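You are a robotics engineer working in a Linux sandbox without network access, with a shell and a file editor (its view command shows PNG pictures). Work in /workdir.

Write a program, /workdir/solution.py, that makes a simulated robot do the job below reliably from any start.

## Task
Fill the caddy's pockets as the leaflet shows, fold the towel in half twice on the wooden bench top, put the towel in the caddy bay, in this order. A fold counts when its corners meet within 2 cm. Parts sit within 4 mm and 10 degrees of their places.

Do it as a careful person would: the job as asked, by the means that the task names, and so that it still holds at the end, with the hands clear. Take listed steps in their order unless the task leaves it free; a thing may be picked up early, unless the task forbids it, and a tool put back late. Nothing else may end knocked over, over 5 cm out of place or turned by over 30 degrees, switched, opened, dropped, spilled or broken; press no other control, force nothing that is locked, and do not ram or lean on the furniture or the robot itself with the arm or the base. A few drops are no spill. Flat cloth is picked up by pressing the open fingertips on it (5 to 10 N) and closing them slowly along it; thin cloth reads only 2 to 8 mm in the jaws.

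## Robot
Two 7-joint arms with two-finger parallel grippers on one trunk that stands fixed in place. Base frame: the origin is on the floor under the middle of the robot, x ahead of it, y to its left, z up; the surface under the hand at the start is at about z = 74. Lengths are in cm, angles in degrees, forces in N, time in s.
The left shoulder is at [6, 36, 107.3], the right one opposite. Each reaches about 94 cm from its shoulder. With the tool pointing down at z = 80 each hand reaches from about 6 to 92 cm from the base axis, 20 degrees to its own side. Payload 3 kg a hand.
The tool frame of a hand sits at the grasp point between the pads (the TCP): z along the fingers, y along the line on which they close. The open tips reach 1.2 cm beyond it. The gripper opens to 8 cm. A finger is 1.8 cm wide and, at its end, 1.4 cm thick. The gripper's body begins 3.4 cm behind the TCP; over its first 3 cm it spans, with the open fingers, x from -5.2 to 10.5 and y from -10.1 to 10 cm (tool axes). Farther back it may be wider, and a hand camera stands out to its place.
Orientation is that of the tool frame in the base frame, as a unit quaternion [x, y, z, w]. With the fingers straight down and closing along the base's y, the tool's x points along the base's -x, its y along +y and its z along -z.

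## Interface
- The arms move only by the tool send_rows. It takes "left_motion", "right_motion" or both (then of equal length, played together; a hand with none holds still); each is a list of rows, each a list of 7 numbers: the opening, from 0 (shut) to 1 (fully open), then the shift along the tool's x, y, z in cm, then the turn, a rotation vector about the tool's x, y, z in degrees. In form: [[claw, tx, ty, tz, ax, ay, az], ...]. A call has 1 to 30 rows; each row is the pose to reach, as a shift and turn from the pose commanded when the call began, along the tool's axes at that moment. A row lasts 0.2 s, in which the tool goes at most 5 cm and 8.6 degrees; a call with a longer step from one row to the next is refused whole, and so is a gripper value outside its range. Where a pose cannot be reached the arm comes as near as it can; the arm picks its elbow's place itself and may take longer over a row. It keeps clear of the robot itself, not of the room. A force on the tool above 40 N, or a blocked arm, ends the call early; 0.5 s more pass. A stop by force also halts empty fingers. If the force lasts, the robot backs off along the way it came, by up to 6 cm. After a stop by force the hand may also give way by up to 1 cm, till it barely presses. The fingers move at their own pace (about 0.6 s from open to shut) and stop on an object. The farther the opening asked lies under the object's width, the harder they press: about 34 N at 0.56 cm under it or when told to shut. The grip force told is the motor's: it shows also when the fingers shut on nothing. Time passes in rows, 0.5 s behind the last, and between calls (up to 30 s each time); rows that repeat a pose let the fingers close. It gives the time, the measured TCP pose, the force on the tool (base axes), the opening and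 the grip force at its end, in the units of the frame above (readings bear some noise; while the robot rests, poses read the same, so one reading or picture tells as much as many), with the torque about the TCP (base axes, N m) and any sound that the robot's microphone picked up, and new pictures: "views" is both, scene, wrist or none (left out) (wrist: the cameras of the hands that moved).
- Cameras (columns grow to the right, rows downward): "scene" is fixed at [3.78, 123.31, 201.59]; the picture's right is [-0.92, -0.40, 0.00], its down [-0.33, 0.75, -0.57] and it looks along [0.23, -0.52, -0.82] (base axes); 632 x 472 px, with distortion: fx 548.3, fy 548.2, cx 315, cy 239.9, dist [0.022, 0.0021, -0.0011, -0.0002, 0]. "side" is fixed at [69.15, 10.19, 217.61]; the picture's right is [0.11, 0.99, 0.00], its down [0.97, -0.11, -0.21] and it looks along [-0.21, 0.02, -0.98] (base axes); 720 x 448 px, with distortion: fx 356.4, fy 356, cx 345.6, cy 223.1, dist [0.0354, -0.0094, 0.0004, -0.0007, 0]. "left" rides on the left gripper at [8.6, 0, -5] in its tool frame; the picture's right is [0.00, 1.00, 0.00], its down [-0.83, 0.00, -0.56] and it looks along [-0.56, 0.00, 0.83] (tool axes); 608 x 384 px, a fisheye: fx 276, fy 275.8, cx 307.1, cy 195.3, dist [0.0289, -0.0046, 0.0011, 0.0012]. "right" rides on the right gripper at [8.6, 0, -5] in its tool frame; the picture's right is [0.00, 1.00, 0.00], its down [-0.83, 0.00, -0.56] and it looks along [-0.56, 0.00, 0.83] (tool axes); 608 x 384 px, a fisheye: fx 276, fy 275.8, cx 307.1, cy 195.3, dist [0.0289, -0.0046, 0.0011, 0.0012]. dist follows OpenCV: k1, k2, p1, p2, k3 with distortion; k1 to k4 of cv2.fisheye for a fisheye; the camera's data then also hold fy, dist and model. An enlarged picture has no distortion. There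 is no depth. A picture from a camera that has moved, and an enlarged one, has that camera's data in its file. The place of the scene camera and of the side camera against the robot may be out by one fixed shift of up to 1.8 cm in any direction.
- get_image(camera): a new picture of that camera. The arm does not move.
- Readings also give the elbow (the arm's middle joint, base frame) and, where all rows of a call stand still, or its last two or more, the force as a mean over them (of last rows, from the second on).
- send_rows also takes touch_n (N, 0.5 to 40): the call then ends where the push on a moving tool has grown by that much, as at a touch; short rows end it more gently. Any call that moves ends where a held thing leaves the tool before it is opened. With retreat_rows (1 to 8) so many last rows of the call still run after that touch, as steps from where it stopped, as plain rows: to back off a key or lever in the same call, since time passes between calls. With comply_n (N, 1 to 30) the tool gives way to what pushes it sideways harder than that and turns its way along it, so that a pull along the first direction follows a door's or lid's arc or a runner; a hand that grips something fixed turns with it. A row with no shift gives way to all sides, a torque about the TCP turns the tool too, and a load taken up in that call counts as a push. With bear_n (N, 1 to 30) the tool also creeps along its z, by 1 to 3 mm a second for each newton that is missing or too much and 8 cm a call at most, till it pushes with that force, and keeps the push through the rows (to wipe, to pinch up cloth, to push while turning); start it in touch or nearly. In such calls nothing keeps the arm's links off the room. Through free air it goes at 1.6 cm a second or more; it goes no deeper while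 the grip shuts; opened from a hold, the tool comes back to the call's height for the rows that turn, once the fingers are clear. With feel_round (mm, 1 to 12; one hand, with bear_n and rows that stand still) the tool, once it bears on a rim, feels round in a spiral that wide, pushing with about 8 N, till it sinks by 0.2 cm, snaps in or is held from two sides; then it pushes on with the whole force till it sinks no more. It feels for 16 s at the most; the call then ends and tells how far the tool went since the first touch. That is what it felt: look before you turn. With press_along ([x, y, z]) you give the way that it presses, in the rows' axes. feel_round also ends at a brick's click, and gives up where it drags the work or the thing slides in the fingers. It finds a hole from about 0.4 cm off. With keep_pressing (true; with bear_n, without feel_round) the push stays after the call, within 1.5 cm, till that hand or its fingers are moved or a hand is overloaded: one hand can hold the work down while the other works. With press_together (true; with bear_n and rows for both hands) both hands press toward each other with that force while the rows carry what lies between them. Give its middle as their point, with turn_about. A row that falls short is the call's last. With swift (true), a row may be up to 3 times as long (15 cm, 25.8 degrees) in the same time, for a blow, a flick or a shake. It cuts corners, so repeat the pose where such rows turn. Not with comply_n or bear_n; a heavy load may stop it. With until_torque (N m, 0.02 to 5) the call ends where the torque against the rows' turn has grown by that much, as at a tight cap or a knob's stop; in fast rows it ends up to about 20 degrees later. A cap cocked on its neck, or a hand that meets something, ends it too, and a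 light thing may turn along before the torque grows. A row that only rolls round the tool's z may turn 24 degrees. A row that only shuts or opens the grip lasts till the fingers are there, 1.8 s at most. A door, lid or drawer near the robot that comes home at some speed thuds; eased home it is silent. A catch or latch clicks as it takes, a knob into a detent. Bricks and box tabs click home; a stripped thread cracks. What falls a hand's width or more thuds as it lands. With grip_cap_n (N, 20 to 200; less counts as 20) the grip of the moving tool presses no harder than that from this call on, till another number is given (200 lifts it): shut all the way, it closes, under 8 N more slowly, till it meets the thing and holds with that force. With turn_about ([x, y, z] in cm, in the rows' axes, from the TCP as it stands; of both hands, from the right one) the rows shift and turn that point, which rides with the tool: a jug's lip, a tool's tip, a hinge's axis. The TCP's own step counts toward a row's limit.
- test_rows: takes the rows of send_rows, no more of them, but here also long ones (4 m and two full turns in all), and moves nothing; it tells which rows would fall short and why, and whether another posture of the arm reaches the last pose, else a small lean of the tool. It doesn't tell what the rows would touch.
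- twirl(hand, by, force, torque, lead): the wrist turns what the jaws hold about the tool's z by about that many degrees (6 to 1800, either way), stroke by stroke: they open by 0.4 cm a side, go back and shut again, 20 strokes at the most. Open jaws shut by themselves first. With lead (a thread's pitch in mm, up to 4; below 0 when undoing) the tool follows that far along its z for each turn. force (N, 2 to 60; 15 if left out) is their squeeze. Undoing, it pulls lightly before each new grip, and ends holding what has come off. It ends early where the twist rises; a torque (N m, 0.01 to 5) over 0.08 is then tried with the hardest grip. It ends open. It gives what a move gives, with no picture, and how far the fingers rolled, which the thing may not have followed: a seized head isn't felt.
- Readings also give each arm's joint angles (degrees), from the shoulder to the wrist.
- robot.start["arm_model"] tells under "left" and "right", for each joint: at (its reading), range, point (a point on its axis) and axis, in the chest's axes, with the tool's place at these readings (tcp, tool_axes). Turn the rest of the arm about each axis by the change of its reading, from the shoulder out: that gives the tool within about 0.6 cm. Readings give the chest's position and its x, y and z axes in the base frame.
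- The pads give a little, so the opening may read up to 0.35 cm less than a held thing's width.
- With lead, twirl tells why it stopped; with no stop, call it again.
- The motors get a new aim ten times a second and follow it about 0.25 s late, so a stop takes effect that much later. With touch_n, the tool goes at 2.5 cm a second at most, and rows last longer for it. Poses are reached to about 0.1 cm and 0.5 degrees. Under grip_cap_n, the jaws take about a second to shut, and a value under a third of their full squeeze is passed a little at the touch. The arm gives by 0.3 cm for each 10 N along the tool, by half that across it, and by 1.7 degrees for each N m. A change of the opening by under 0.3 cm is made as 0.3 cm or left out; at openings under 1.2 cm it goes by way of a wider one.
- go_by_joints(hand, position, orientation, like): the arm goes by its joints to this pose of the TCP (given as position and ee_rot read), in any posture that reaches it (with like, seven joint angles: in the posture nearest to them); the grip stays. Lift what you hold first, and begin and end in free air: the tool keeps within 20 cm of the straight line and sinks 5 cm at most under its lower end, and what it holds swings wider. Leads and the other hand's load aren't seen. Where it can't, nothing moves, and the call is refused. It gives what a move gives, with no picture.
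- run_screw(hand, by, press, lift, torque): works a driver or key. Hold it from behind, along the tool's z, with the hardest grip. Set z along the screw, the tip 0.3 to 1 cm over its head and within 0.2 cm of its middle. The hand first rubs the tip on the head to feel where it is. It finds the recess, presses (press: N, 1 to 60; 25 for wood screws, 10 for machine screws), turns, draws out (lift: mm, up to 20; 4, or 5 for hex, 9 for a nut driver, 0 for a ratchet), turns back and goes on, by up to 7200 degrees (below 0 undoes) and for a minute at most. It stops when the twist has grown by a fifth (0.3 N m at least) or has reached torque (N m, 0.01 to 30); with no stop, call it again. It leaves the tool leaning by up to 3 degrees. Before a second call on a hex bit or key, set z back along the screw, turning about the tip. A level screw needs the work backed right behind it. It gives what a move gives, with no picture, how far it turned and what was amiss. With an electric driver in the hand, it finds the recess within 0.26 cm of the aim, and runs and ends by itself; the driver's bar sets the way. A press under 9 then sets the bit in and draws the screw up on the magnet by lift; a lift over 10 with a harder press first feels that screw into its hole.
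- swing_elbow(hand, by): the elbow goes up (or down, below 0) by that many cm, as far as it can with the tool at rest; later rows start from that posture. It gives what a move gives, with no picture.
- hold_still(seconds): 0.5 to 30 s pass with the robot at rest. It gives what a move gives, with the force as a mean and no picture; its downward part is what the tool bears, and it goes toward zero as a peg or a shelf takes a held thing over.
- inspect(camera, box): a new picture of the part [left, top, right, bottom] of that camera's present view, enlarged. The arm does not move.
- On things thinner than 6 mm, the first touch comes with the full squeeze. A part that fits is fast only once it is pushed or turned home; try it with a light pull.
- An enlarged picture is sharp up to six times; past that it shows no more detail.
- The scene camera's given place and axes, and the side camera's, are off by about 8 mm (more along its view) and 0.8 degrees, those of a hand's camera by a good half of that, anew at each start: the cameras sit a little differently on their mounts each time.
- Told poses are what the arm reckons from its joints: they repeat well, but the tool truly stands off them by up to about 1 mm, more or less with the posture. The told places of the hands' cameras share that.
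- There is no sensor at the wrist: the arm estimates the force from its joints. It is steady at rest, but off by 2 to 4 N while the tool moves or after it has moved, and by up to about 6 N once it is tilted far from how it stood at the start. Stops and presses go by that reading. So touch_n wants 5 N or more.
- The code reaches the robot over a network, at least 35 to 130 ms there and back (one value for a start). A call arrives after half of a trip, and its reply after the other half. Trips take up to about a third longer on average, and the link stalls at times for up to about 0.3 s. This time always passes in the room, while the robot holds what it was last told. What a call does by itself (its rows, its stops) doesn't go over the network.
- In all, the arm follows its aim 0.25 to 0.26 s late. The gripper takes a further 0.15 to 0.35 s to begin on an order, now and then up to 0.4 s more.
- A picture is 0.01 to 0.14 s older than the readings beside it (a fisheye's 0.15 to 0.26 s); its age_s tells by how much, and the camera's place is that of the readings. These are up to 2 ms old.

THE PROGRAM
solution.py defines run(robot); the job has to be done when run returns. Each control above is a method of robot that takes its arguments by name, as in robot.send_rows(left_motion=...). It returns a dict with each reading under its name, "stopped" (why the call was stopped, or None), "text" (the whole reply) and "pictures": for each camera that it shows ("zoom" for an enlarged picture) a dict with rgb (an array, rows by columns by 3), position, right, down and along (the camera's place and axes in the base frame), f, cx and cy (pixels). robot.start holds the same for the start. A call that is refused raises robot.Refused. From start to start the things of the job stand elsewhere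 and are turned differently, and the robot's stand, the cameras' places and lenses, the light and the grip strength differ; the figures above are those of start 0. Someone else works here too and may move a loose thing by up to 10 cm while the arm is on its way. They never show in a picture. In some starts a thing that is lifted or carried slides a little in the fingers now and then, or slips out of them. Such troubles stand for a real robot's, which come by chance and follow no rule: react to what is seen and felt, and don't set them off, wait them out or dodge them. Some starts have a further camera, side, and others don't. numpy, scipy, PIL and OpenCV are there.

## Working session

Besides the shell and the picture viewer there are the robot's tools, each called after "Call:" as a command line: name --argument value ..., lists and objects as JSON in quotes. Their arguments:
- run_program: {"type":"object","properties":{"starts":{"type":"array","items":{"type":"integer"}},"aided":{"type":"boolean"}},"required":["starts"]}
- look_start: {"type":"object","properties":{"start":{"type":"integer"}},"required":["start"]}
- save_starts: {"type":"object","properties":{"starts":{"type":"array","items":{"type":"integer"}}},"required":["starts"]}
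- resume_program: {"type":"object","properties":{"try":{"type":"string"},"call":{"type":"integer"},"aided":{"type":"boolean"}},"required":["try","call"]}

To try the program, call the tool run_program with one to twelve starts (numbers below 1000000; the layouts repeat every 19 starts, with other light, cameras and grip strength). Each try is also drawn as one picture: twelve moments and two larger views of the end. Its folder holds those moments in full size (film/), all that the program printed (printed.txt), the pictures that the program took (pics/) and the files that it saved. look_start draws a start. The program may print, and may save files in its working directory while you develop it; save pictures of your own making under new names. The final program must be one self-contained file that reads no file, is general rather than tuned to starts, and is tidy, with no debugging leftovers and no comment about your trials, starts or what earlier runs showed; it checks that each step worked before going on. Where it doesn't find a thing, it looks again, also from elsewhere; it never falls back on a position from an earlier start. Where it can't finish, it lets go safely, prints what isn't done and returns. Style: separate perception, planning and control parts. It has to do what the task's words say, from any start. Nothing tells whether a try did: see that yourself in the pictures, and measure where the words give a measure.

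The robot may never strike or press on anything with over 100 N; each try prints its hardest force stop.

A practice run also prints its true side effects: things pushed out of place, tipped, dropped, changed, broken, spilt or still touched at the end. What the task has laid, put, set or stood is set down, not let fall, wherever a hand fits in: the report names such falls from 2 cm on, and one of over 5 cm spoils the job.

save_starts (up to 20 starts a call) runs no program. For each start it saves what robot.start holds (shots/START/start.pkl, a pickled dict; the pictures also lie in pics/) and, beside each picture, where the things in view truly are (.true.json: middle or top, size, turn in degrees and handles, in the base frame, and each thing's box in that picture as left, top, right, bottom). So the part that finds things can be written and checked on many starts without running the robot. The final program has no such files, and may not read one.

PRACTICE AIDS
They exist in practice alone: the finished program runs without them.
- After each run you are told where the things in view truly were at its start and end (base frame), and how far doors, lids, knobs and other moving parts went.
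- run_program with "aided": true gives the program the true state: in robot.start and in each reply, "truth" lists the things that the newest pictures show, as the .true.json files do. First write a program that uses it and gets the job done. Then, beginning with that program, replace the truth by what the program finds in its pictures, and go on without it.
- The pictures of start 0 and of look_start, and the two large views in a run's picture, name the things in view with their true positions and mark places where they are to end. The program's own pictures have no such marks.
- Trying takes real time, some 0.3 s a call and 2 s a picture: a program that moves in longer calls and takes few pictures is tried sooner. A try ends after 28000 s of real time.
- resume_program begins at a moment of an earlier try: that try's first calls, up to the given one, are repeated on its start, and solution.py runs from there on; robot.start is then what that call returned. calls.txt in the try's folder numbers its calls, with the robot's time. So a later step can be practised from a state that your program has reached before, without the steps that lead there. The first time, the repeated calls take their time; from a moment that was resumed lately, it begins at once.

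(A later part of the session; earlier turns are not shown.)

```bash
cd /workdir
grep -v "^\[[0-9]*\] #" runs/103_start1081/log.txt | cut -c1-210 | head -150
```

```text
[106] survey <[50.41  9.1  74.  ] yaw -0.0 z [0. 0. 1.]> mount [ 0.14 -0.08  0.19 -0.02  0.01 -0.  ] 
    battery pack [ 57.92 -13.2   78.4 ] T0 y-89 q0.80  
    cell [ 47.71 -21.38  75.03] T90 y1 q0.84  
    cell [ 46.91 -11.94  78.55] T0 y35 q0.81  
    motor [ 52.32 -22.95  75.78] T90 y-3 q0.59  
    fuse case [ 35.91 -10.04  77.3 ] T0 y-146 q0.79  
    grease pot [ 52.99 -13.17  77.6 ] T0 y4 q0.63  
    servo [ 42.63 -13.15  76.95] T0 y-90 q0.51 
[127] plan battery pack HOME grip 0.39 take 0.41 leave 0.27 <[0. 0. 5.] yaw -90.0 z [ 0.  0. -1.]> w 5.6 open 7.4 
    take <[ 57.92 -13.2   80.1 ] yaw -179.5 z [-0.  0. -1.]> leave <[62.81 -0.9  79.6 ] yaw 180.0 z [ 0. -0. -1.]> drop 0.0
[137] hover [-0.03 -0.05  0.  ] turn 1.1 q0.89 | err [-0.11 -0.05  0.  ] T0.0/0 y-0.6
[146] gripped 5.57 of 5.6 off [ 0.04  0.02 -0.03] [0.7  1.12 1.31]
[150]    49.3 stopped in row 4 (right hand): the held thing left the tool; the commanded pose is now the measured one r [62.55 -1.51 83.04] F[0.2 1.1 0.5] w0.0 [[0.66, 0.28]]
[150] FAILED battery pack
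[193] survey <[50.46  9.28 74.  ] yaw 0.5 z [0. 0. 1.]> mount [ 0.14 -0.08  0.19 -0.02  0.01 -0.  ] 
    cell [ 47.7  -21.42  75.04] T90 y1 q0.78  
    cell [ 46.93 -11.95  78.55] T0 y76 q0.74  
    motor [ 52.36 -22.98  75.79] T90 y-2 q0.58  
    fuse case [ 35.91 -10.08  77.3 ] T0 y-147 q0.73  
    grease pot [ 53.   -13.17  77.6 ] T0 y6 q0.60  
    servo [ 42.65 -13.15  76.95] T0 y-91 q0.44  
    battery pack [59.39 -7.56 78.16] T19 y-76 q0.80 
[220] examined battery pack [59.42 -7.6  78.14] T18 q0.86 <[59.45 -8.64 75.01] yaw -75.9 z [-0.01  0.32  0.95]> moved [0.07 1.05] | err [-0.08 -0.01 -0.07] T18.4/19 y1.1
[225] plan battery pack HOME grip 0.09 take 1.13 leave 0.23 <[0. 0. 5.] yaw -0.0 z [-0.  0. -1.]> w 2.0 open 3.8 
    take <[59.41 -7.06 79.76] yaw -75.9 z [ 0.01 -0.32 -0.95]> leave <[62.93 -0.62 79.6 ] yaw -89.5 z [-0.  0. -1.]> drop 0.0
[236] hover [ 0.01 -0.01  0.  ] turn 0.3 q0.96 | err [-0.07 -0.01 -0.07] T18.4/19 y0.7
[243] gripped 1.99 of 2.0 off [-0.06 -0.03 -0.06] [1.47 0.3  0.94]
[252]    fits [(np.float64(0.14), [0.0, 0.04, -0.0], np.float64(0.0)), (np.float64(0.1), [-0.0, 0.04, 0.0], np.float64(0.0)), (np.float64(0.04), [-0.0, 0.04, 0.0], np.float64(0.0))]
[252] held [ 0.    0.04 -0.  ] pitch 0.0 q0.14 w1.96 | err [-0.07  1.73  1.74] T0.7/6 y0.3
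[252] caddy [-0.12 -0.1   0.  ] 0.83 q0.75
[254]    SHORT [[0.98, 0.49]] [<[62.88 -0.64 82.3 ] yaw -89.2 z [-0.  0. -1.]>] , -0.701, 0.001, -0.004] | right_wrist_force: [-3.1, 3.6, 20.5] | right_moment: [-0.49, 0.25, -0.06] | right_width: 1.96 | right_g
[259]    fits [(np.float64(0.09), [0.01, 0.01, -0.0], np.float64(0.0)), (np.float64(0.06), [0.0, 0.15, -0.0], np.float64(0.0)), (np.float64(0.0), [0.0, 0.15, -0.0], np.float64(0.0))]
[259] held [ 0.01  0.01 -0.  ] pitch 0.0 q0.09 w1.96 | err [-0.04  2.21  1.36] T0.5/7 y-0.0
[259] caddy [0.08 0.   0.  ] 0.51 q0.78
[265]    107.5 stopped in row 4 (right hand): the force on the tool changed by as much as was asked; the commanded pose now l r [62.9  -0.67 80.61] F[1.8 1.1 0.6] w1.96 [[1.01, 0.19]]
[271] FEEL battery pack depth 1.01 went [ 0.    0.02 -0.02] []
[271] seat short 0.99 [-0.01  0.06  0.99] [0.14 0.87 6.08]
[278]    fits [(np.float64(0.0), [0.0, 0.0, 0.0], np.float64(0.0)), (np.float64(0.11), [0.01, 0.43, -0.0], np.float64(0.0)), (np.float64(0.05), [0.01, 0.43, -0.0], np.float64(0.0))]
[278] held [ 0.01  0.43 -0.  ] pitch 0.0 q0.11 w1.96 | err [-0.42  3.02  0.1 ] T0.2/34 y-0.6
[278] caddy [-0.03 -0.02  0.  ] 0.60 q0.25
[287]    115.0 stopped in row 3 (right hand): the force on the tool changed by as much as was asked; the commanded pose now l r [61.79 -3.39 82.08] F[ 1.3 -0.3 -1.2] w1.96 [[2.48, 0.41]]
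[301]    121.2 stopped in row 3 (right hand): it sank and bears again, or is held from two sides; the commanded pose is now t r [61.63 -2.96 81.39] F[1.78 2.34 5.8 ] w1.96 [[0.83, 2.07]]
[301] FEEL battery pack depth 2.48 went [-0.16  0.43 -0.69] ['stopped in row 3 (right hand): it sank and bears again, or is held from two sides; the commanded pose is now the measured one']
[301] seat short 1.79 [-0.17  0.5   1.79] [1.78 2.34 5.8 ]
[308]    fits [(np.float64(0.0), [0.0, 0.0, 0.0], np.float64(0.0)), (np.float64(0.12), [0.01, 0.41, -0.0], np.float64(0.0)), (np.float64(0.06), [0.01, 0.41, -0.0], np.float64(0.0))]
[308] held [ 0.01  0.41 -0.  ] pitch 0.0 q0.12 w1.96 | err [-0.29  3.03 -0.03] T0.1/34 y0.2
[309] caddy [-0.09 -0.24  0.  ] -3.04 q0.44
[314]    124.9 stopped in row 3 (right hand): the force on the tool changed by as much as was asked; the commanded pose now l r [61.73 -3.64 81.86] F[1.  1.4 1.5] w1.96 [[2.26, 0.31]]
[345]    136.8 stopped in row 3 (right hand): it sank and bears again, or is held from two sides; the commanded pose is now t r [61.65 -3.29 80.25] F[1.45 3.47 6.56] w1.96 [[1.65, 7.17]]
[345] FEEL battery pack depth 2.26 went [-0.08  0.35 -1.61] ['stopped in row 3 (right hand): it sank and bears again, or is held from two sides; the commanded pose is now the measured one']
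[345] seat short 0.65 [-0.01  0.46  0.65] [1.45 3.47 6.56]
[352] placed battery pack [ 0.09 -0.13  0.  ] q0.43 | err [ 0.02  0.92 -0.5 ] T0.0/63 y1.7
[358] plan cell HOME grip 0.09 take 0.39 leave 0.25 <[0.  0.  5.3] yaw 180.0 z [ 0.  0. -1.]> w 2.08 open 3.88 
    take <[ 46.93 -11.95  80.4 ] yaw -150.0 z [-0. -0. -1.]> leave <[56.98 -1.68 79.9 ] yaw -165.0 z [ 0.  0. -1.]> drop 0.0
[365] hover [-0.09 -0.77  0.  ] turn 6.0 q0.97 | err [-0.16 -0.02 -0.06] T0.0/0 y-110.8
[365] FAILED cell
[405] survey <[50.28  5.54 74.  ] yaw -7.1 z [0. 0. 1.]> mount [ 0.14 -0.08  0.19 -0.02  0.01 -0.  ] 
    cell [ 47.68 -21.87  75.04] T90 y179 q0.84  
    cell [ 46.85 -12.59  78.55] T0 y68 q0.77  
    motor [ 52.38 -22.98  75.79] T90 y-3 q0.59  
    fuse case [36.06 -9.96 77.3 ] T0 y-150 q0.74  
    grease pot [ 52.82 -14.16  77.6 ] T0 y13 q0.64  
    servo [ 42.54 -13.47  76.95] T0 y-93 q0.49  
    battery pack [61.51 -5.18 78.49] T64 y-98 q0.72 
[411] plan cell HOME grip 0.09 take 0.39 leave 0.25 <[0.  0.  5.3] yaw 180.0 z [ 0.  0. -1.]> w 2.08 open 3.88 
    take <[ 46.85 -12.59  80.4 ] yaw -150.0 z [-0.  0. -1.]> leave <[56.93 -3.4  79.9 ] yaw -165.0 z [ 0.  0. -1.]> drop 0.0
[427] hover [ 0.07 -0.12  0.  ] turn 2.7 q0.98 | err [-0.08 -0.01 -0.06] T0.0/0 y-110.7
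[434] gripped 2.02 of 2.08 off [-0.03  0.06  0.04] [1.42 0.55 0.48]
[441]    fits [(np.float64(0.75), [0.09, 0.01, 0.03], np.float64(0.0)), (np.float64(0.71), [0.08, 0.01, 0.03], np.float64(0.0)), (np.float64(0.64), [0.1, 0.01, 0.02], np.float64(0.3))]
[441] held [0.09 0.01 0.03] pitch 0.0 q0.75 w2.02 | err [-0.12 -0.1  -0.1 ] T0.3/1 y-148.2
[441] caddy [ 0.03 -0.04  0.  ] -7.05 q0.91
[446]    fits [(np.float64(0.73), [-0.02, 0.01, -0.04], np.float64(0.0)), (np.float64(0.69), [-0.02, 0.01, -0.04], np.float64(0.0)), (np.float64(0.63), [-0.02, 0.01, -0.04], np.float64(0.1))]
[446] held [-0.02  0.01 -0.04] pitch -0.0 q0.73 w2.02 | err [-0.08 -0.13 -0.13] T0.3/0 y-148.1
[446] caddy [-0.04 -0.1   0.  ] -6.81 q0.93
[452] seat short 0.02 [-0.08  0.07  0.02] [1.3 0.9 1. ]
[458] placed cell [-0.29 -0.05  0.  ] q0.96 | err [-0.26 -0.1  -0.06] T0.0/0 y109.8
[480] examined cell [ 47.75 -21.95  75.04] T90 q0.87 <[ 47.79 -18.5   75.04] yaw -0.7 z [-0.01 -1.   -0.  ]> moved [  6.82 179.89] | err [-0.05  0.06  0.04] T90.0/90 y0.3
[486] plan motor ASIDE grip 0.82 take 2.27 leave 2.66 <[0.62 0.   4.83] yaw 180.0 z [-0.96  0.   -0.28]> w 3.6 open 4.2 
    take <[ 52.41 -25.21  76.39] yaw -97.5 z [-0.23  0.29 -0.93]> leave <[ 59.59 -30.79  78.83] yaw -160.0 z [-0.9  -0.33 -0.28]> drop 0.0
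[490] hover [ 0.1  -0.14  0.  ] turn 2.9 q0.48 | err [ 0.07 -0.02 -0.01] T90.0/90 y-178.3
[499] gripped 3.53 of 3.6 off [0.03 0.03 0.04] [ 0.9  -1.15 -0.15]
[515]    fits [(np.float64(0.47), [0.04, 0.02, 0.12], np.float64(0.0)), (np.float64(0.43), [0.04, 0.02, 0.12], np.float64(0.0)), (np.float64(0.38), [0.04, 0.02, 0.11], np.float64(0.1))]
[515] held [0.04 0.02 0.12] pitch -0.0 q0.47 w3.53 | err [ 0.01 -0.03 -0.08] T0.3/0 y-117.1
[553] examined motor [ 58.38 -31.52  76.6 ] T0 q0.39 <[ 58.38 -31.52  74.  ] yaw 14.0 z [-0.  0.  1.]> moved [0.81 5.95] | err [-0.02 -0.02  0.  ] T0.0/0 y-123.0
[553] FAILED cell
[600] survey <[50.28  5.62 74.  ] yaw -7.0 z [0. 0. 1.]> mount [ 0.14 -0.08  0.19 -0.02  0.01 -0.  ] 
    cell [ 47.62 -21.88  75.04] T90 y-0 q0.80  
    cell [56.73 -3.19 78.05] T0 y-83 q0.62 home 
    fuse case [36.05 -9.94 77.42] T0 y-149 q0.66  
    grease pot [ 52.83 -14.12  77.6 ] T0 y-28 q0.58  
    servo [ 42.53 -13.43  76.95] T0 y-95 q0.45  
    battery pack [61.49 -5.04 78.42] T63 y-97 q0.70  
    motor [ 62.08 -50.29  78.2 ] T180 y127 q0.61 
[624] examined cell [ 47.68 -21.91  75.03] T90 q0.86 <[ 47.72 -18.47  75.03] yaw -0.6 z [-0.01 -1.    0.  ]> moved [0.1  2.67] | err [-0.12  0.1   0.03] T90.0/90 y0.4
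[630] plan cell ASIDE grip 0.58 take 1.33 leave 2.56 <[0.62 0.   4.78] yaw 180.0 z [-0.96  0.   -0.28]> w 2.08 open 3.88 
    take <[ 47.66 -23.24  75.66] yaw -90.6 z [ 0.    0.28 -0.96]> leave <[ 46.98 -29.6   78.78] yaw -140.0 z [-0.74 -0.62 -0.28]> drop 0.0
[639] hover [ 0.03 -0.11  0.  ] turn 0.1 q0.85 | err [-0.09 -0.01  0.03] T90.0/90 y0.5
[646] gripped 1.99 of 2.08 off [-0.02 -0.05  0.  ] [1.07 0.02 0.88]
[659]    fits [(np.float64(0.57), [0.02, -0.02, 0.02], np.float64(0.0)), (np.float64(0.53), [0.02, -0.02, 0.02], np.float64(0.0)), (np.float64(0.47), [0.02, -0.02, 0.02], np.float64(0.0))]
[659] held [ 0.02 -0.02  0.02] pitch -0.0 q0.57 w1.99 | err [-0.02  0.05 -0.  ] T0.2/0 y169.1
[664]    304.6 stopped in row 3 (right hand): the force on the tool changed by as much as was asked; the commanded pose now l r [ 47.17 -29.52  80.06] F[-0.4 -2.1  1. ] w1.99 [[1.36, 4.3]]
[689] examined cell [ 47.55 -30.2   77.39] T0 q0.86 <[ 47.55 -30.2   73.94] yaw 19.8 z [ 0. -0.  1.]> moved [ 1.07 20.22] | err [-0.05 -0.   -0.12] T0.1/0 y154.8
[693] plan cell HOME grip 0.09 take 0.39 leave 0.38 <[0.  0.  5.3] yaw 180.0 z [ 0.  0. -1.]> w 2.08 open 3.88 
    take <[ 47.56 -30.2   79.24] yaw -120.0 z [-0.  0. -1.]> leave <[56.48 -7.17 79.9 ] yaw -135.0 z [ 0.  0. -1.]> drop 0.0
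[698] hover [-0.03 -0.02  0.  ] turn 20.2 q0.95 | err [-0.08 -0.02 -0.12] T0.1/0 y175.0
[706] gripped 2.02 of 2.08 off [-0.05 -0.01  0.01] [0.22 0.82 1.33]
[709]    334.1 stopped in row 4 (right hand): the held thing left the tool; the commanded pose is now the measured one r [ 50.22 -23.17  86.32] F[ 0.6 -0.9 -0.3] w0.0 [[17.18, 24.07]]
[709] FAILED cell
[746] survey <[50.22  5.53 74.  ] yaw -6.9 z [0. 0. 1.]> mount [ 0.14 -0.08  0.19 -0.02  0.01 -0.  ] 
    cell [56.72 -3.29 78.05] T0 y-88 q0.69 home 
    fuse case [36.03 -9.96 77.3 ] T0 y-149 q0.72  
    grease pot [ 52.81 -14.15  77.6 ] T0 y-64 q0.62  
    servo [ 42.5  -13.47  76.95] T0 y-93 q0.49  
    battery pack [61.51 -5.12 78.47] T64 y-97 q0.72  
    motor [ 62.34 -50.34  78.2 ] T180 y129 q0.67  
    cell [ 43.15 -28.75  75.04] T90 y-107 q0.79 
[768] examined cell [ 43.06 -28.72  75.04] T90 q0.94 <[ 46.36 -29.75  75.04] yaw -107.3 z [-0.95  0.3  -0.  ]> moved [0.09 6.54] | err [-0.13 -0.02 -0.06] T90.0/90 y-0.3
[774] plan cell ASIDE grip 0.58 take 1.34 leave 2.46 <[0.62 0.   4.78] yaw 180.0 z [-0.96  0.   -0.28]> w 2.08 open 3.88 
    take <[ 41.79 -28.33  75.66] yaw 162.7 z [ 0.26 -0.08 -0.96]> leave <[ 41.59 -33.79  78.78] yaw -160.0 z [-0.9  -0.33 -0.28]> drop 0.0
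[779] hover [0.06 0.11 0.  ] turn 0.4 q0.86 | err [-0.07  0.08 -0.06] T90.0/90 y0.1
[787] gripped 1.99 of 2.08 off [-0.01 -0.08 -0.02] [0.33 0.37 0.98]
[800]    fits [(np.float64(0.04), [0.0, 0.05, 0.0], np.float64(0.0)), (np.float64(0.01), [0.0, 0.04, 0.0], np.float64(0.0)), (np.float64(-0.04), [0.0, -0.17, 0.0], np.float64(0.0))]
[800] held [0.   0.05 0.  ] pitch 0.0 q0.04 w1.99 | err [0.52 0.35 0.85] T0.1/18 y128.1
[803]    387.6 stopped in row 2 (right hand): the force on the tool changed by as much as was asked; the commanded pose now l r [ 41.57 -33.85  79.8 ] F[-0.1 -1.3  0.9] w1.99 [[1.07, 0.32]]
[827] examined cell [ 42.59 -33.44  75.03] T90 q0.96 <[ 39.25 -34.32  75.03] yaw 104.8 z [0.97 0.25 0.  ]> moved [ 2.06 98.83] | err [-0.12  0.16 -0.07] T90.0/90 y179.8
[839] plan cell ASIDE grip 0.58 take 1.82 leave 2.29 <[0.62 0.   4.78] yaw 180.0 z [-0.96  0.   -0.28]> w 2.08 open 3.88 
    take <[ 43.87 -33.1   75.66] yaw 14.8 z [-0.27 -0.07 -0.96]> leave <[ 42.48 -34.1   78.78] yaw -140.0 z [-0.74 -0.62 -0.28]> drop 0.0
[844] hover [ 0.02 -0.04  0.  ] turn 0.5 q0.88 | err [-0.11  0.12 -0.07] T90.0/90 y-179.7
[852] gripped 1.99 of 2.08 off [0.02 0.02 0.  ] [ 0.98 -0.52 -0.27]
[875]    fits [(np.float64(0.53), [0.03, -0.04, 0.0], np.float64(0.0)), (np.float64(0.49), [0.03, -0.04, 0.0], np.float64(0.0)), (np.float64(0.44), [0.02, -0.04, -0.01], np.float64(0.2))]
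[875] held [ 0.03 -0.04  0.  ] pitch -0.0 q0.53 w1.99 | err [-0.09 -0.01 -0.01] T0.3/0 y-44.2
[880]    429.1 stopped in row 4 (right hand): the force on the tool changed by as much as was asked; the commanded pose now l r [ 42.51 -34.08  78.84] F[-1.  -1.7  5.6] w1.99 [[0.15, 0.44]]
[908] examined cell [ 42.07 -34.45  77.45] T0 q0.87 <[ 42.07 -34.45  74.  ] yaw 44.5 z [-0.  0.  1.]> moved [0.08 4.48] | err [-0.13  0.15 -0.06] T0.0/0 y-39.5
[915] plan cell HOME grip 0.09 take 0.39 leave 0.38 <[0.  0.  5.3] yaw 180.0 z [ 0.  0. -1.]> w 2.08 open 3.88 
    take <[ 42.07 -34.45  79.3 ] yaw -135.0 z [ 0. -0. -1.]> leave <[56.43 -7.26 79.9 ] yaw -120.0 z [ 0.  0. -1.]> drop 0.0
[921] hover [ 0.05 -0.01  0.  ] turn 39.6 q0.92 | err [-0.08  0.13 -0.06] T0.0/0 y-79.1
[930] gripped 2.02 of 2.08 off [ 0.05 -0.   -0.02] [-0.05  1.04  1.43]
[932]    460.9 stopped in row 4 (right hand): the held thing left the tool; the commanded pose is now the measured one r [ 45.46 -28.12  86.33] F[ 0.7 -0.6  1.1] w0.0 [[23.57, 41.81]]
[932] FAILED cell
[969] survey <[50.27  5.7  74.  ] yaw -7.1 z [0. 0. 1.]> mount [ 0.14 -0.08  0.19 -0.02  0.01 -0.  ] 
    cell [56.83 -3.25 78.05] T0 y-118 q0.63 home 
    fuse case [36.05 -9.89 77.47] T1 y-149 q0.69  
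    grease pot [ 52.86 -14.04  77.6 ] T0 y-111 q0.57  
    servo [ 42.52 -13.35  76.95] T0 y-93 q0.43  
    battery pack [61.4  -5.01 78.64] T63 y-98 q0.67  
    motor [ 63.15 -51.55  76.6 ] T0 y-71 q0.44  
    cell [ 37.58 -30.29  75.04] T90 y-129 q0.83 
[990]    SHORT [[1.11, 18.19]] [<[ 33.33 -26.87  86.62] yaw 141.1 z [ 0.15 -0.12 -0.98]>] ight_joint angles: [-122.8, 25.6, 125.0, 173.7, -57.8, 28.0, 78.7] | right_elbow: [6.58, -47.5, 137.8] | right hand out 
[993] examined cell [ 37.56 -30.42  75.03] T90 q0.92 <[ 40.23 -32.6   75.03] yaw -129.2 z [-0.77  0.63 -0.  ]> moved [ 0.15 17.11] | err [ 0.06 -0.03 -0.07] T90.0/90 y179.8
[998]    out of reach <[ 36.53 -29.58  75.66] yaw 140.8 z [ 0.21 -0.17 -0.96]> from <[ 34.15 -27.56  86.92] yaw 158.6 z [ 0.1  -0.04 -0.99]> 3 right hand would fall short: row 3 (row 3: joint 3, 7 at its end (1
```

```bash
cd /workdir && cat src/e_plan.py
```

```text
# ======================================================================================
# Planning: free space, grips and moves for the parts
# ======================================================================================

DOWN = turn(Y, 180)
SHOULDERS = {'left': vec(6, 36, 107.3), 'right': vec(6, -36, 107.3)}
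WRIST_MIDDLE = {'left': -45.0, 'right': 45.0}      # the yaw, from the arm's own heading, at mid travel
WRIST_TRAVEL = 152.0                               # how far the yaw may go to either side of that


def tool_turn(yaw=0.0, pitch=0.0):
    """A downward tool. At yaw 0 its camera is on the -x side; a positive pitch raises the camera."""
    return turn(Z, yaw) @ turn(Y, pitch) @ DOWN


def middle_yaw(hand, point):
    return heading(point - SHOULDERS[hand]) + WRIST_MIDDLE[hand]


def yaw_and_lean(hand, pose):
    """A tool's yaw, unwound to lie within the wrist's travel, and its lean as a rotation vector."""
    along = pose.R[:, 2]
    upright = turn(np.cross(along, -Z) + 1e-9, angle_between(along, -Z)) @ pose.R
    middle = middle_yaw(hand, pose.p)
    yaw = middle + wrap(heading(-upright[:, 0]) - middle)
    return yaw, rotvec(tool_turn(yaw).T @ pose.R)


def wrist_strain(hand, pose):
    """0 in the middle of the wrist's travel and 1 at its ends."""
    return abs(yaw_and_lean(hand, pose)[0] - middle_yaw(hand, pose.p)) / WRIST_TRAVEL


def steps_between(hand, start, end, count):
    """Tool poses evenly spaced from one pose (left out) to another, turning the way that the wrist can."""
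    (yaw0, lean0), (yaw1, lean1) = yaw_and_lean(hand, start), yaw_and_lean(hand, end)
    return [Pose(start.p + t * (end.p - start.p), tool_turn(yaw0 + t * (yaw1 - yaw0))
                 @ Rotation.from_rotvec(lean0 + t * (lean1 - lean0), degrees=True).as_matrix())
            for t in np.arange(1, count + 1) / count]


def turn_between(hand, start, end):
    (yaw0, lean0), (yaw1, lean1) = yaw_and_lean(hand, start), yaw_and_lean(hand, end)
    return abs(yaw1 - yaw0) + np.linalg.norm(lean1 - lean0)


def viewpoint(hand, target, yaw, slant, distance):
    """The tool pose whose camera looks at a point along a heading, slanted so far from the vertical."""
    middle = middle_yaw(hand, target)
    R = tool_turn(middle + np.clip(wrap(yaw - middle), -140, 140), 34 - slant)
    return Pose(target - R @ (distance * vec(-0.559, 0, 0.829) + vec(8.6, 0, -5)), R)


def box_surface(low, high, spacing):
    axes = [np.linspace(a, b, int(np.ceil((b - a) / spacing)) + 1) for a, b in zip(low, high)]
    points = np.stack(np.meshgrid(*axes), -1).reshape(-1, 3)
    return points[(np.isclose(points, low) | np.isclose(points, high)).any(1)]


@functools.lru_cache(maxsize=64)
def hand_points(opening):
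    """Points on the gripper's surface, closest together at the finger tips."""
    return np.vstack([box_surface(low, high, 0.45 + 0.12 * abs(high[2] - TIP)) for low, high in hand_boxes(opening)])


@functools.lru_cache(maxsize=None)
def part_points(kind):
    return np.vstack([box_surface(s.corners.min(0), s.corners.max(0), 0.6) for s in kind.solids if s.facing is None])


class Relief:
    """The heights of all that stands on the benches, on a fine level grid."""
    STEP = 0.125
    MARGINS = (0.12, 0.25, 0.45, 0.8, 1.3)

    def __init__(self, scene, without=(), clutter_height=7.0):
        self.origin = GROUND[0, 0, :2]
        fine = int(0.5 / self.STEP)
        self.heights = np.float32(TABLE + clutter_height * scene.clutter).repeat(fine, 0).repeat(fine, 1)
        solids = scene.fixtures() + [(s, scene.leaflet) for s in LEAFLET if scene.leaflet]
        solids += [(s, p.pose) for p in scene.parts if p not in without for s in p.kind.solids if s.facing is None]
        for solid, pose in solids:
            self._add(pose(solid.corners))
        self.swollen = []
        for margin in self.MARGINS:
            size = 2 * int(round(margin / self.STEP)) + 1
            self.swollen.append(cv2.dilate(self.heights, cv2.getStructuringElement(cv2.MORPH_ELLIPSE, (size, size))))

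    def _cells(self, points):
        cells = ((points[..., :2] - self.origin) / self.STEP).round().astype(int)
        return np.clip(cells, 0, np.array(self.heights.shape) - 1)

    def _add(self, corners):
        (i0, j0), (i1, j1) = self._cells(corners.min(0)), self._cells(corners.max(0)) + 1
        xy = np.stack(np.mgrid[i0:i1, j0:j1], -1) * self.STEP + self.origin
        sides, faces = ConvexHull(corners[:, :2]).equations, ConvexHull(corners).equations
        faces = np.unique(faces[faces[:, 2] > 0.05].round(4), axis=0)
        top = (-(xy @ faces[:, :2].T + faces[:, 3]) / faces[:, 2]).min(-1)
        inside = (xy @ sides[:, :2].T + sides[:, 2] < 0.02).all(-1)
        self.heights[i0:i1, j0:j1] = np.maximum(self.heights[i0:i1, j0:j1], top * inside)

    def clearance(self, points):
        """How far some points keep clear as they come down from above; room below counts double."""
        i, j = self._cells(points).T
        best = 0.0
        for margin, heights in zip(self.MARGINS, self.swollen):
            room = 2.0 * (points[:, 2] - heights[i, j]).min()
            best = max(best, min(room, margin))
            if room < margin:
                break
        return best

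    def lift_needed(self, points):
        """How far some points must rise to pass over everything with the widest margin."""
        i, j = self._cells(points).T
        return (self.swollen[-1][i, j] - points[:, 2]).max() + 1.0


def flight(hand, start, end, relief, points):
    """The corners of a path that goes straight up, across just high enough, and straight down."""
    count = 2 + int(np.linalg.norm(end.p - start.p) / 1.5 + turn_between(hand, start, end) / 8)
    level = max(pose.p[2] + relief.lift_needed(pose(points)) for pose in [start] + steps_between(hand, start, end, count))
    return [pose.shifted(Z * max(level - pose.p[2], 0)) for pose in (start, end)] + [end]


@dataclass(eq=False)
class Grip:
    """A way of holding a part: the tool's pose in the part's frame."""
    frame: Pose
    width: float
    cost: float


def pad_contact(kind, frame):
    """How long the patch is in which a pad touches a part, on the worse side."""
    lengths = []
    for side in (-1, 1):
        reach = side * frame.inv()(kind.corners)[:, 1]
        face = kind.corners[reach > reach.max() - 0.1]
        x, _, z = frame.inv()(box_surface(face.min(0), face.max(0), 0.15)).T
        on_pad = (abs(x) < 0.8) & (abs(z - 0.1) < 1.0)
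        lengths.append(np.hypot(np.ptp(x[on_pad]), np.ptp(z[on_pad])) if on_pad.any() else 0.0)
    return min(lengths)


def grip_frames(kind):
    """Tool poses in a part's frame that may do for gripping it, each with a cost."""
    top, backs = kind.size[2], (0.0, 0.35, 0.65)
    for spin in [0] if kind.round else [0, 90, 180, 270]:
        sides = (0.0,) if kind.round or spin % 180 else (0.0, -1.2, 1.2)
        for pitch in (-110, -100, -90, -30, -20, -10, 0, 10, 20, 30, 50, 58, 66, 74, 90):
            R, steep = tool_turn(spin, pitch), abs(pitch) > 40
            heights = np.arange(top - 0.2, top / 2 - 0.3, -0.35) if steep else top - vec(0.1, 0.4, 0.7, 1.1, 1.6)
            for height, back, side in itertools.product(heights, backs if steep else [0], sides if pitch == 0 else [0]):
                cost = 0.8 * max(0.8 - (top - height), 0) + 0.8 * back + abs(side) + 0.05 * (height - top / 2)
                yield Pose(height * Z + R @ (side, 0, -back), R), cost + 0.3 * (spin % 180 > 0)
        for roll, back, side in itertools.product((-90, 90), backs, sides):     # by its top and its foot
            R = turn(Z, spin) @ turn(X, roll)
            yield Pose(kind.corners[:, 2].max() / 2 * Z + R @ (side, 0, -back), R), 2.0 + 0.8 * back + abs(side)


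@functools.lru_cache(maxsize=None)
def grips(kind):
    """The grips of a kind of part that give the pads a hold and keep the gripper's body clear of it."""
    found = []
    for frame, cost in grip_frames(kind):
        local, contact = frame.inv()(part_points(kind)), pad_contact(kind, frame)
        if contact > 0.9 and not any(((local > low - 0.3) & (local < high + 0.3)).all(1).any()
                                     for low, high in hand_boxes(OPEN)[6:]):
            found.append(Grip(frame, round(np.ptp(local[:, 1]), 2), cost + 2.0 * max(1.7 - contact, 0)))
    return found


@dataclass(eq=False)
class Stop:
    """A place where the hand takes or leaves a part."""
    tool: Pose
    part: Pose
    opening: float
    cost: float


@dataclass(eq=False)
class Move:
    part: Part
    grip: Grip
    take: Stop
    leave: Stop
    pocket: tuple = None    # None: the part is only set aside


def way_in(tool):
    """The direction from which open jaws come in: from above, square to the line on which they close."""
    return unit(Z - tool.R[:, 1] * tool.R[2, 1])


class MovePlanner:
    """Chooses how to take a part and where to leave it. reachable(pose) tells whether the arm gets there."""

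    def __init__(self, hand, scene, reachable):
        self.hand, self.scene, self.reachable = hand, scene, reachable

    def _posture_cost(self, tool, most_lean):
        lean = angle_between(tool.R[:, 2], -Z)
        if lean > most_lean or abs(tool.R[2, 1]) > 0.35:
            return np.inf
        strain = wrist_strain(self.hand, tool)
        cramped = max(tool.R[:, 2] @ unit((tool.p - SHOULDERS[self.hand]) * (1, 1, 0)) - 0.35, 0)
        return np.inf if strain > 1 else 0.6 * strain ** 4 + min(lean, 30) / 25 + max(lean - 58, 0) / 20 + 5 * cramped

    def _room(self, tool, opening, relief):
        backs = (0, 2, 4) if abs(tool.R[2, 1]) > 0.04 else (0,)
        return min(relief.clearance(tool(hand_points(opening)) + back * way_in(tool)) for back in backs)

    @staticmethod
    def _spun(kind, pose):
        """The poses that look the same as a given one."""
        if not kind.round:
            return [pose]
        up = pose.R.T @ Z
        first = heading(up) if np.hypot(*up[:2]) > 0.05 else -heading(pose.R[:, 0])
        return [pose @ Pose(R=turn(Z, first + spin)) for spin in range(0, 360, 15)]

    def takes(self, part, grip, relief):
        stops = []
        for pose in self._spun(part.kind, part.pose):
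            tool = pose @ grip.frame
            cost = self._posture_cost(tool, 42)
            if cost < np.inf:
                room, opening = max((min(self._room(tool, grip.width + 2 * gap, relief), gap), grip.width + 2 * gap)
                                    for gap in np.minimum((0.3, 0.5, 0.9), (OPEN - grip.width) / 2))
                if room > 0.11:
                    stops.append(Stop(tool, pose, opening, cost + 0.35 / room))
        return sorted(stops, key=lambda stop: stop.cost)

    def leaves(self, grip, targets, relief, most_lean):
        stops, opening = [], grip.width + 0.7
        for pose, extra in targets:
            tool = pose @ grip.frame
            cost = self._posture_cost(tool, most_lean) + extra
            cost += 0.4 * (pose.p[2] > TABLE + 0.3) * max(tool.R[:, 0] @ self.scene.caddy.R[:, 0], 0)     # to see empty pockets
            if cost < np.inf:
                rooms = [(self._room(tool.shifted(drop * Z), opening, relief), drop) for drop in (0, 0.2, 0.4, 0.7)]
                rooms = [(0.3 / room + 2.5 * drop, drop) for room, drop in rooms if room > 0.11]
                if rooms:
                    stops.append(Stop(tool.shifted(min(rooms)[1] * Z), pose, opening, cost + min(rooms)[0]))
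        return sorted(stops, key=lambda stop: stop.cost)

    def free_spots(self, near, relief):
        """A few bare places on the benches with room around them, not far from a point, with their costs."""
        fine = int(0.5 / relief.STEP)
        room = ndimage.distance_transform_edt(relief.heights[::fine, ::fine] < TABLE + 0.3) / 2
        firm = ndimage.distance_transform_edt(self.scene.bare & (GROUND[..., 0] > BENCH_EDGE)) / 2
        cost = np.linalg.norm(GROUND - near, axis=-1) / 25 + np.maximum(12 - room, 0) / 3
        cost[(room < 5) | (firm < 4.5) | (abs(GROUND[..., 0] - 50) > 12)] = np.inf
        cost[GROUND[..., 1] > self.scene.caddy.p[1]] = np.inf
        spots = []
        while len(spots) < 2 and cost.min() < np.inf:
            spots.append((GROUND.reshape(-1, 3)[cost.argmin()], cost.min()))
            cost[np.linalg.norm(GROUND - spots[-1][0], axis=-1) < 7] = np.inf
        return spots

    def resting_places(self, part, attitudes, relief):
        """Poses on free spots, with their costs, in some attitudes turned about the vertical."""
        kind, targets = part.kind, []
        for (spot, cost), attitude, yaw in itertools.product(self.free_spots(part.centre, relief), attitudes,
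                                                             range(0, 360, 20)):
            R = turn(Z, yaw) @ attitude
            pose = Pose(spot - R @ kind.middle * (1, 1, 0) - Z * (kind.corners @ R[2]).min(), R)
            # The next grip is easiest with the top, or else the long side, pointing away from the caddy.
            pointer = R[:, 2] if abs(R[2, 2]) < 0.5 else None if kind.round else R[:, 0]
            targets.append((pose, cost + (0 if pointer is None else (wrap(heading(pointer) + 90) / 110) ** 4)))
        return targets

    def destinations(self, part, pocket, relief):
        """Where a part may go, best first: home, or on a free spot upright, lying, or tilted as it is."""
        if pocket and part.tilt < 25:
            yield pocket, [(pose, 0.0) for pose in self._spun(part.kind, self.scene.goal(pocket))], 22
        yield None, self.resting_places(part, [np.eye(3)], relief), 78
        lying = [turn(Y, 90), turn(Y, -90)] + [turn(X, 90), turn(X, -90)] * (not part.kind.round)
        yield None, self.resting_places(part, lying, relief), 78
        yield None, self.resting_places(part, [part.pose.R], relief), 78

    def move_part(self, part, pocket):
        """The cheapest move of a part to its pocket or, failing that, to a free spot; or None."""
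        relief = Relief(self.scene, without=[part])
        takes = [(grip, self.takes(part, grip, relief)) for grip in grips(part.kind)]
        for home, targets, most_lean in self.destinations(part, pocket, relief):
            moves = [Move(part, grip, take, leave, home) for grip, stops in takes if stops
                     for leave in self.leaves(grip, targets, relief, most_lean)[:12] for take in stops[:8]]
            for move in sorted(moves, key=lambda move: move.grip.cost + move.take.cost + move.leave.cost):
                if self.reachable(move.take.tool) and self.reachable(move.leave.tool):
                    LOG('plan', part.kind.name, 'HOME' if home else 'ASIDE', f'grip {move.grip.cost:.2f} take {move.take.cost:.2f} leave {move.leave.cost:.2f}', move.grip.frame, 'w', move.grip.width, 'open', round(move.take.opening, 2), '\n    take', move.take.tool, 'leave', move.leave.tool, 'drop', round((move.leave.tool.p - move.leave.part(move.grip.frame.p))[2], 2))  # DEV
                    return move
        return None

    def next_move(self, part, pocket):
        """A move of a part toward its pocket, or of a neighbour that stands in the way; or None."""
        move = self.move_part(part, pocket)
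        for other in sorted(self.scene.parts, key=lambda other: np.linalg.norm(other.centre - part.centre))[1:]:
            if not move and not self.scene.is_home(other) and np.linalg.norm(other.centre - part.centre) < 14:
                move = self.move_part(other, None)
        return move

    def revised(self, move, grip, tool):
        """A move that is under way, planned anew for the grip as it has turned out; or None."""
        relief = Relief(self.scene, without=[move.part])
        for home, targets, most_lean in self.destinations(move.part, move.pocket, relief):
            stops = self.leaves(grip, targets, relief, most_lean + 5)
            for stop in sorted(stops, key=lambda stop: stop.cost + turn_between(self.hand, tool, stop.tool) / 30
                               + np.linalg.norm(tool.p - stop.tool.p) / 5):
                if self.reachable(stop.tool):
                    return replace(move, grip=grip, leave=stop, pocket=home)
        return None
```

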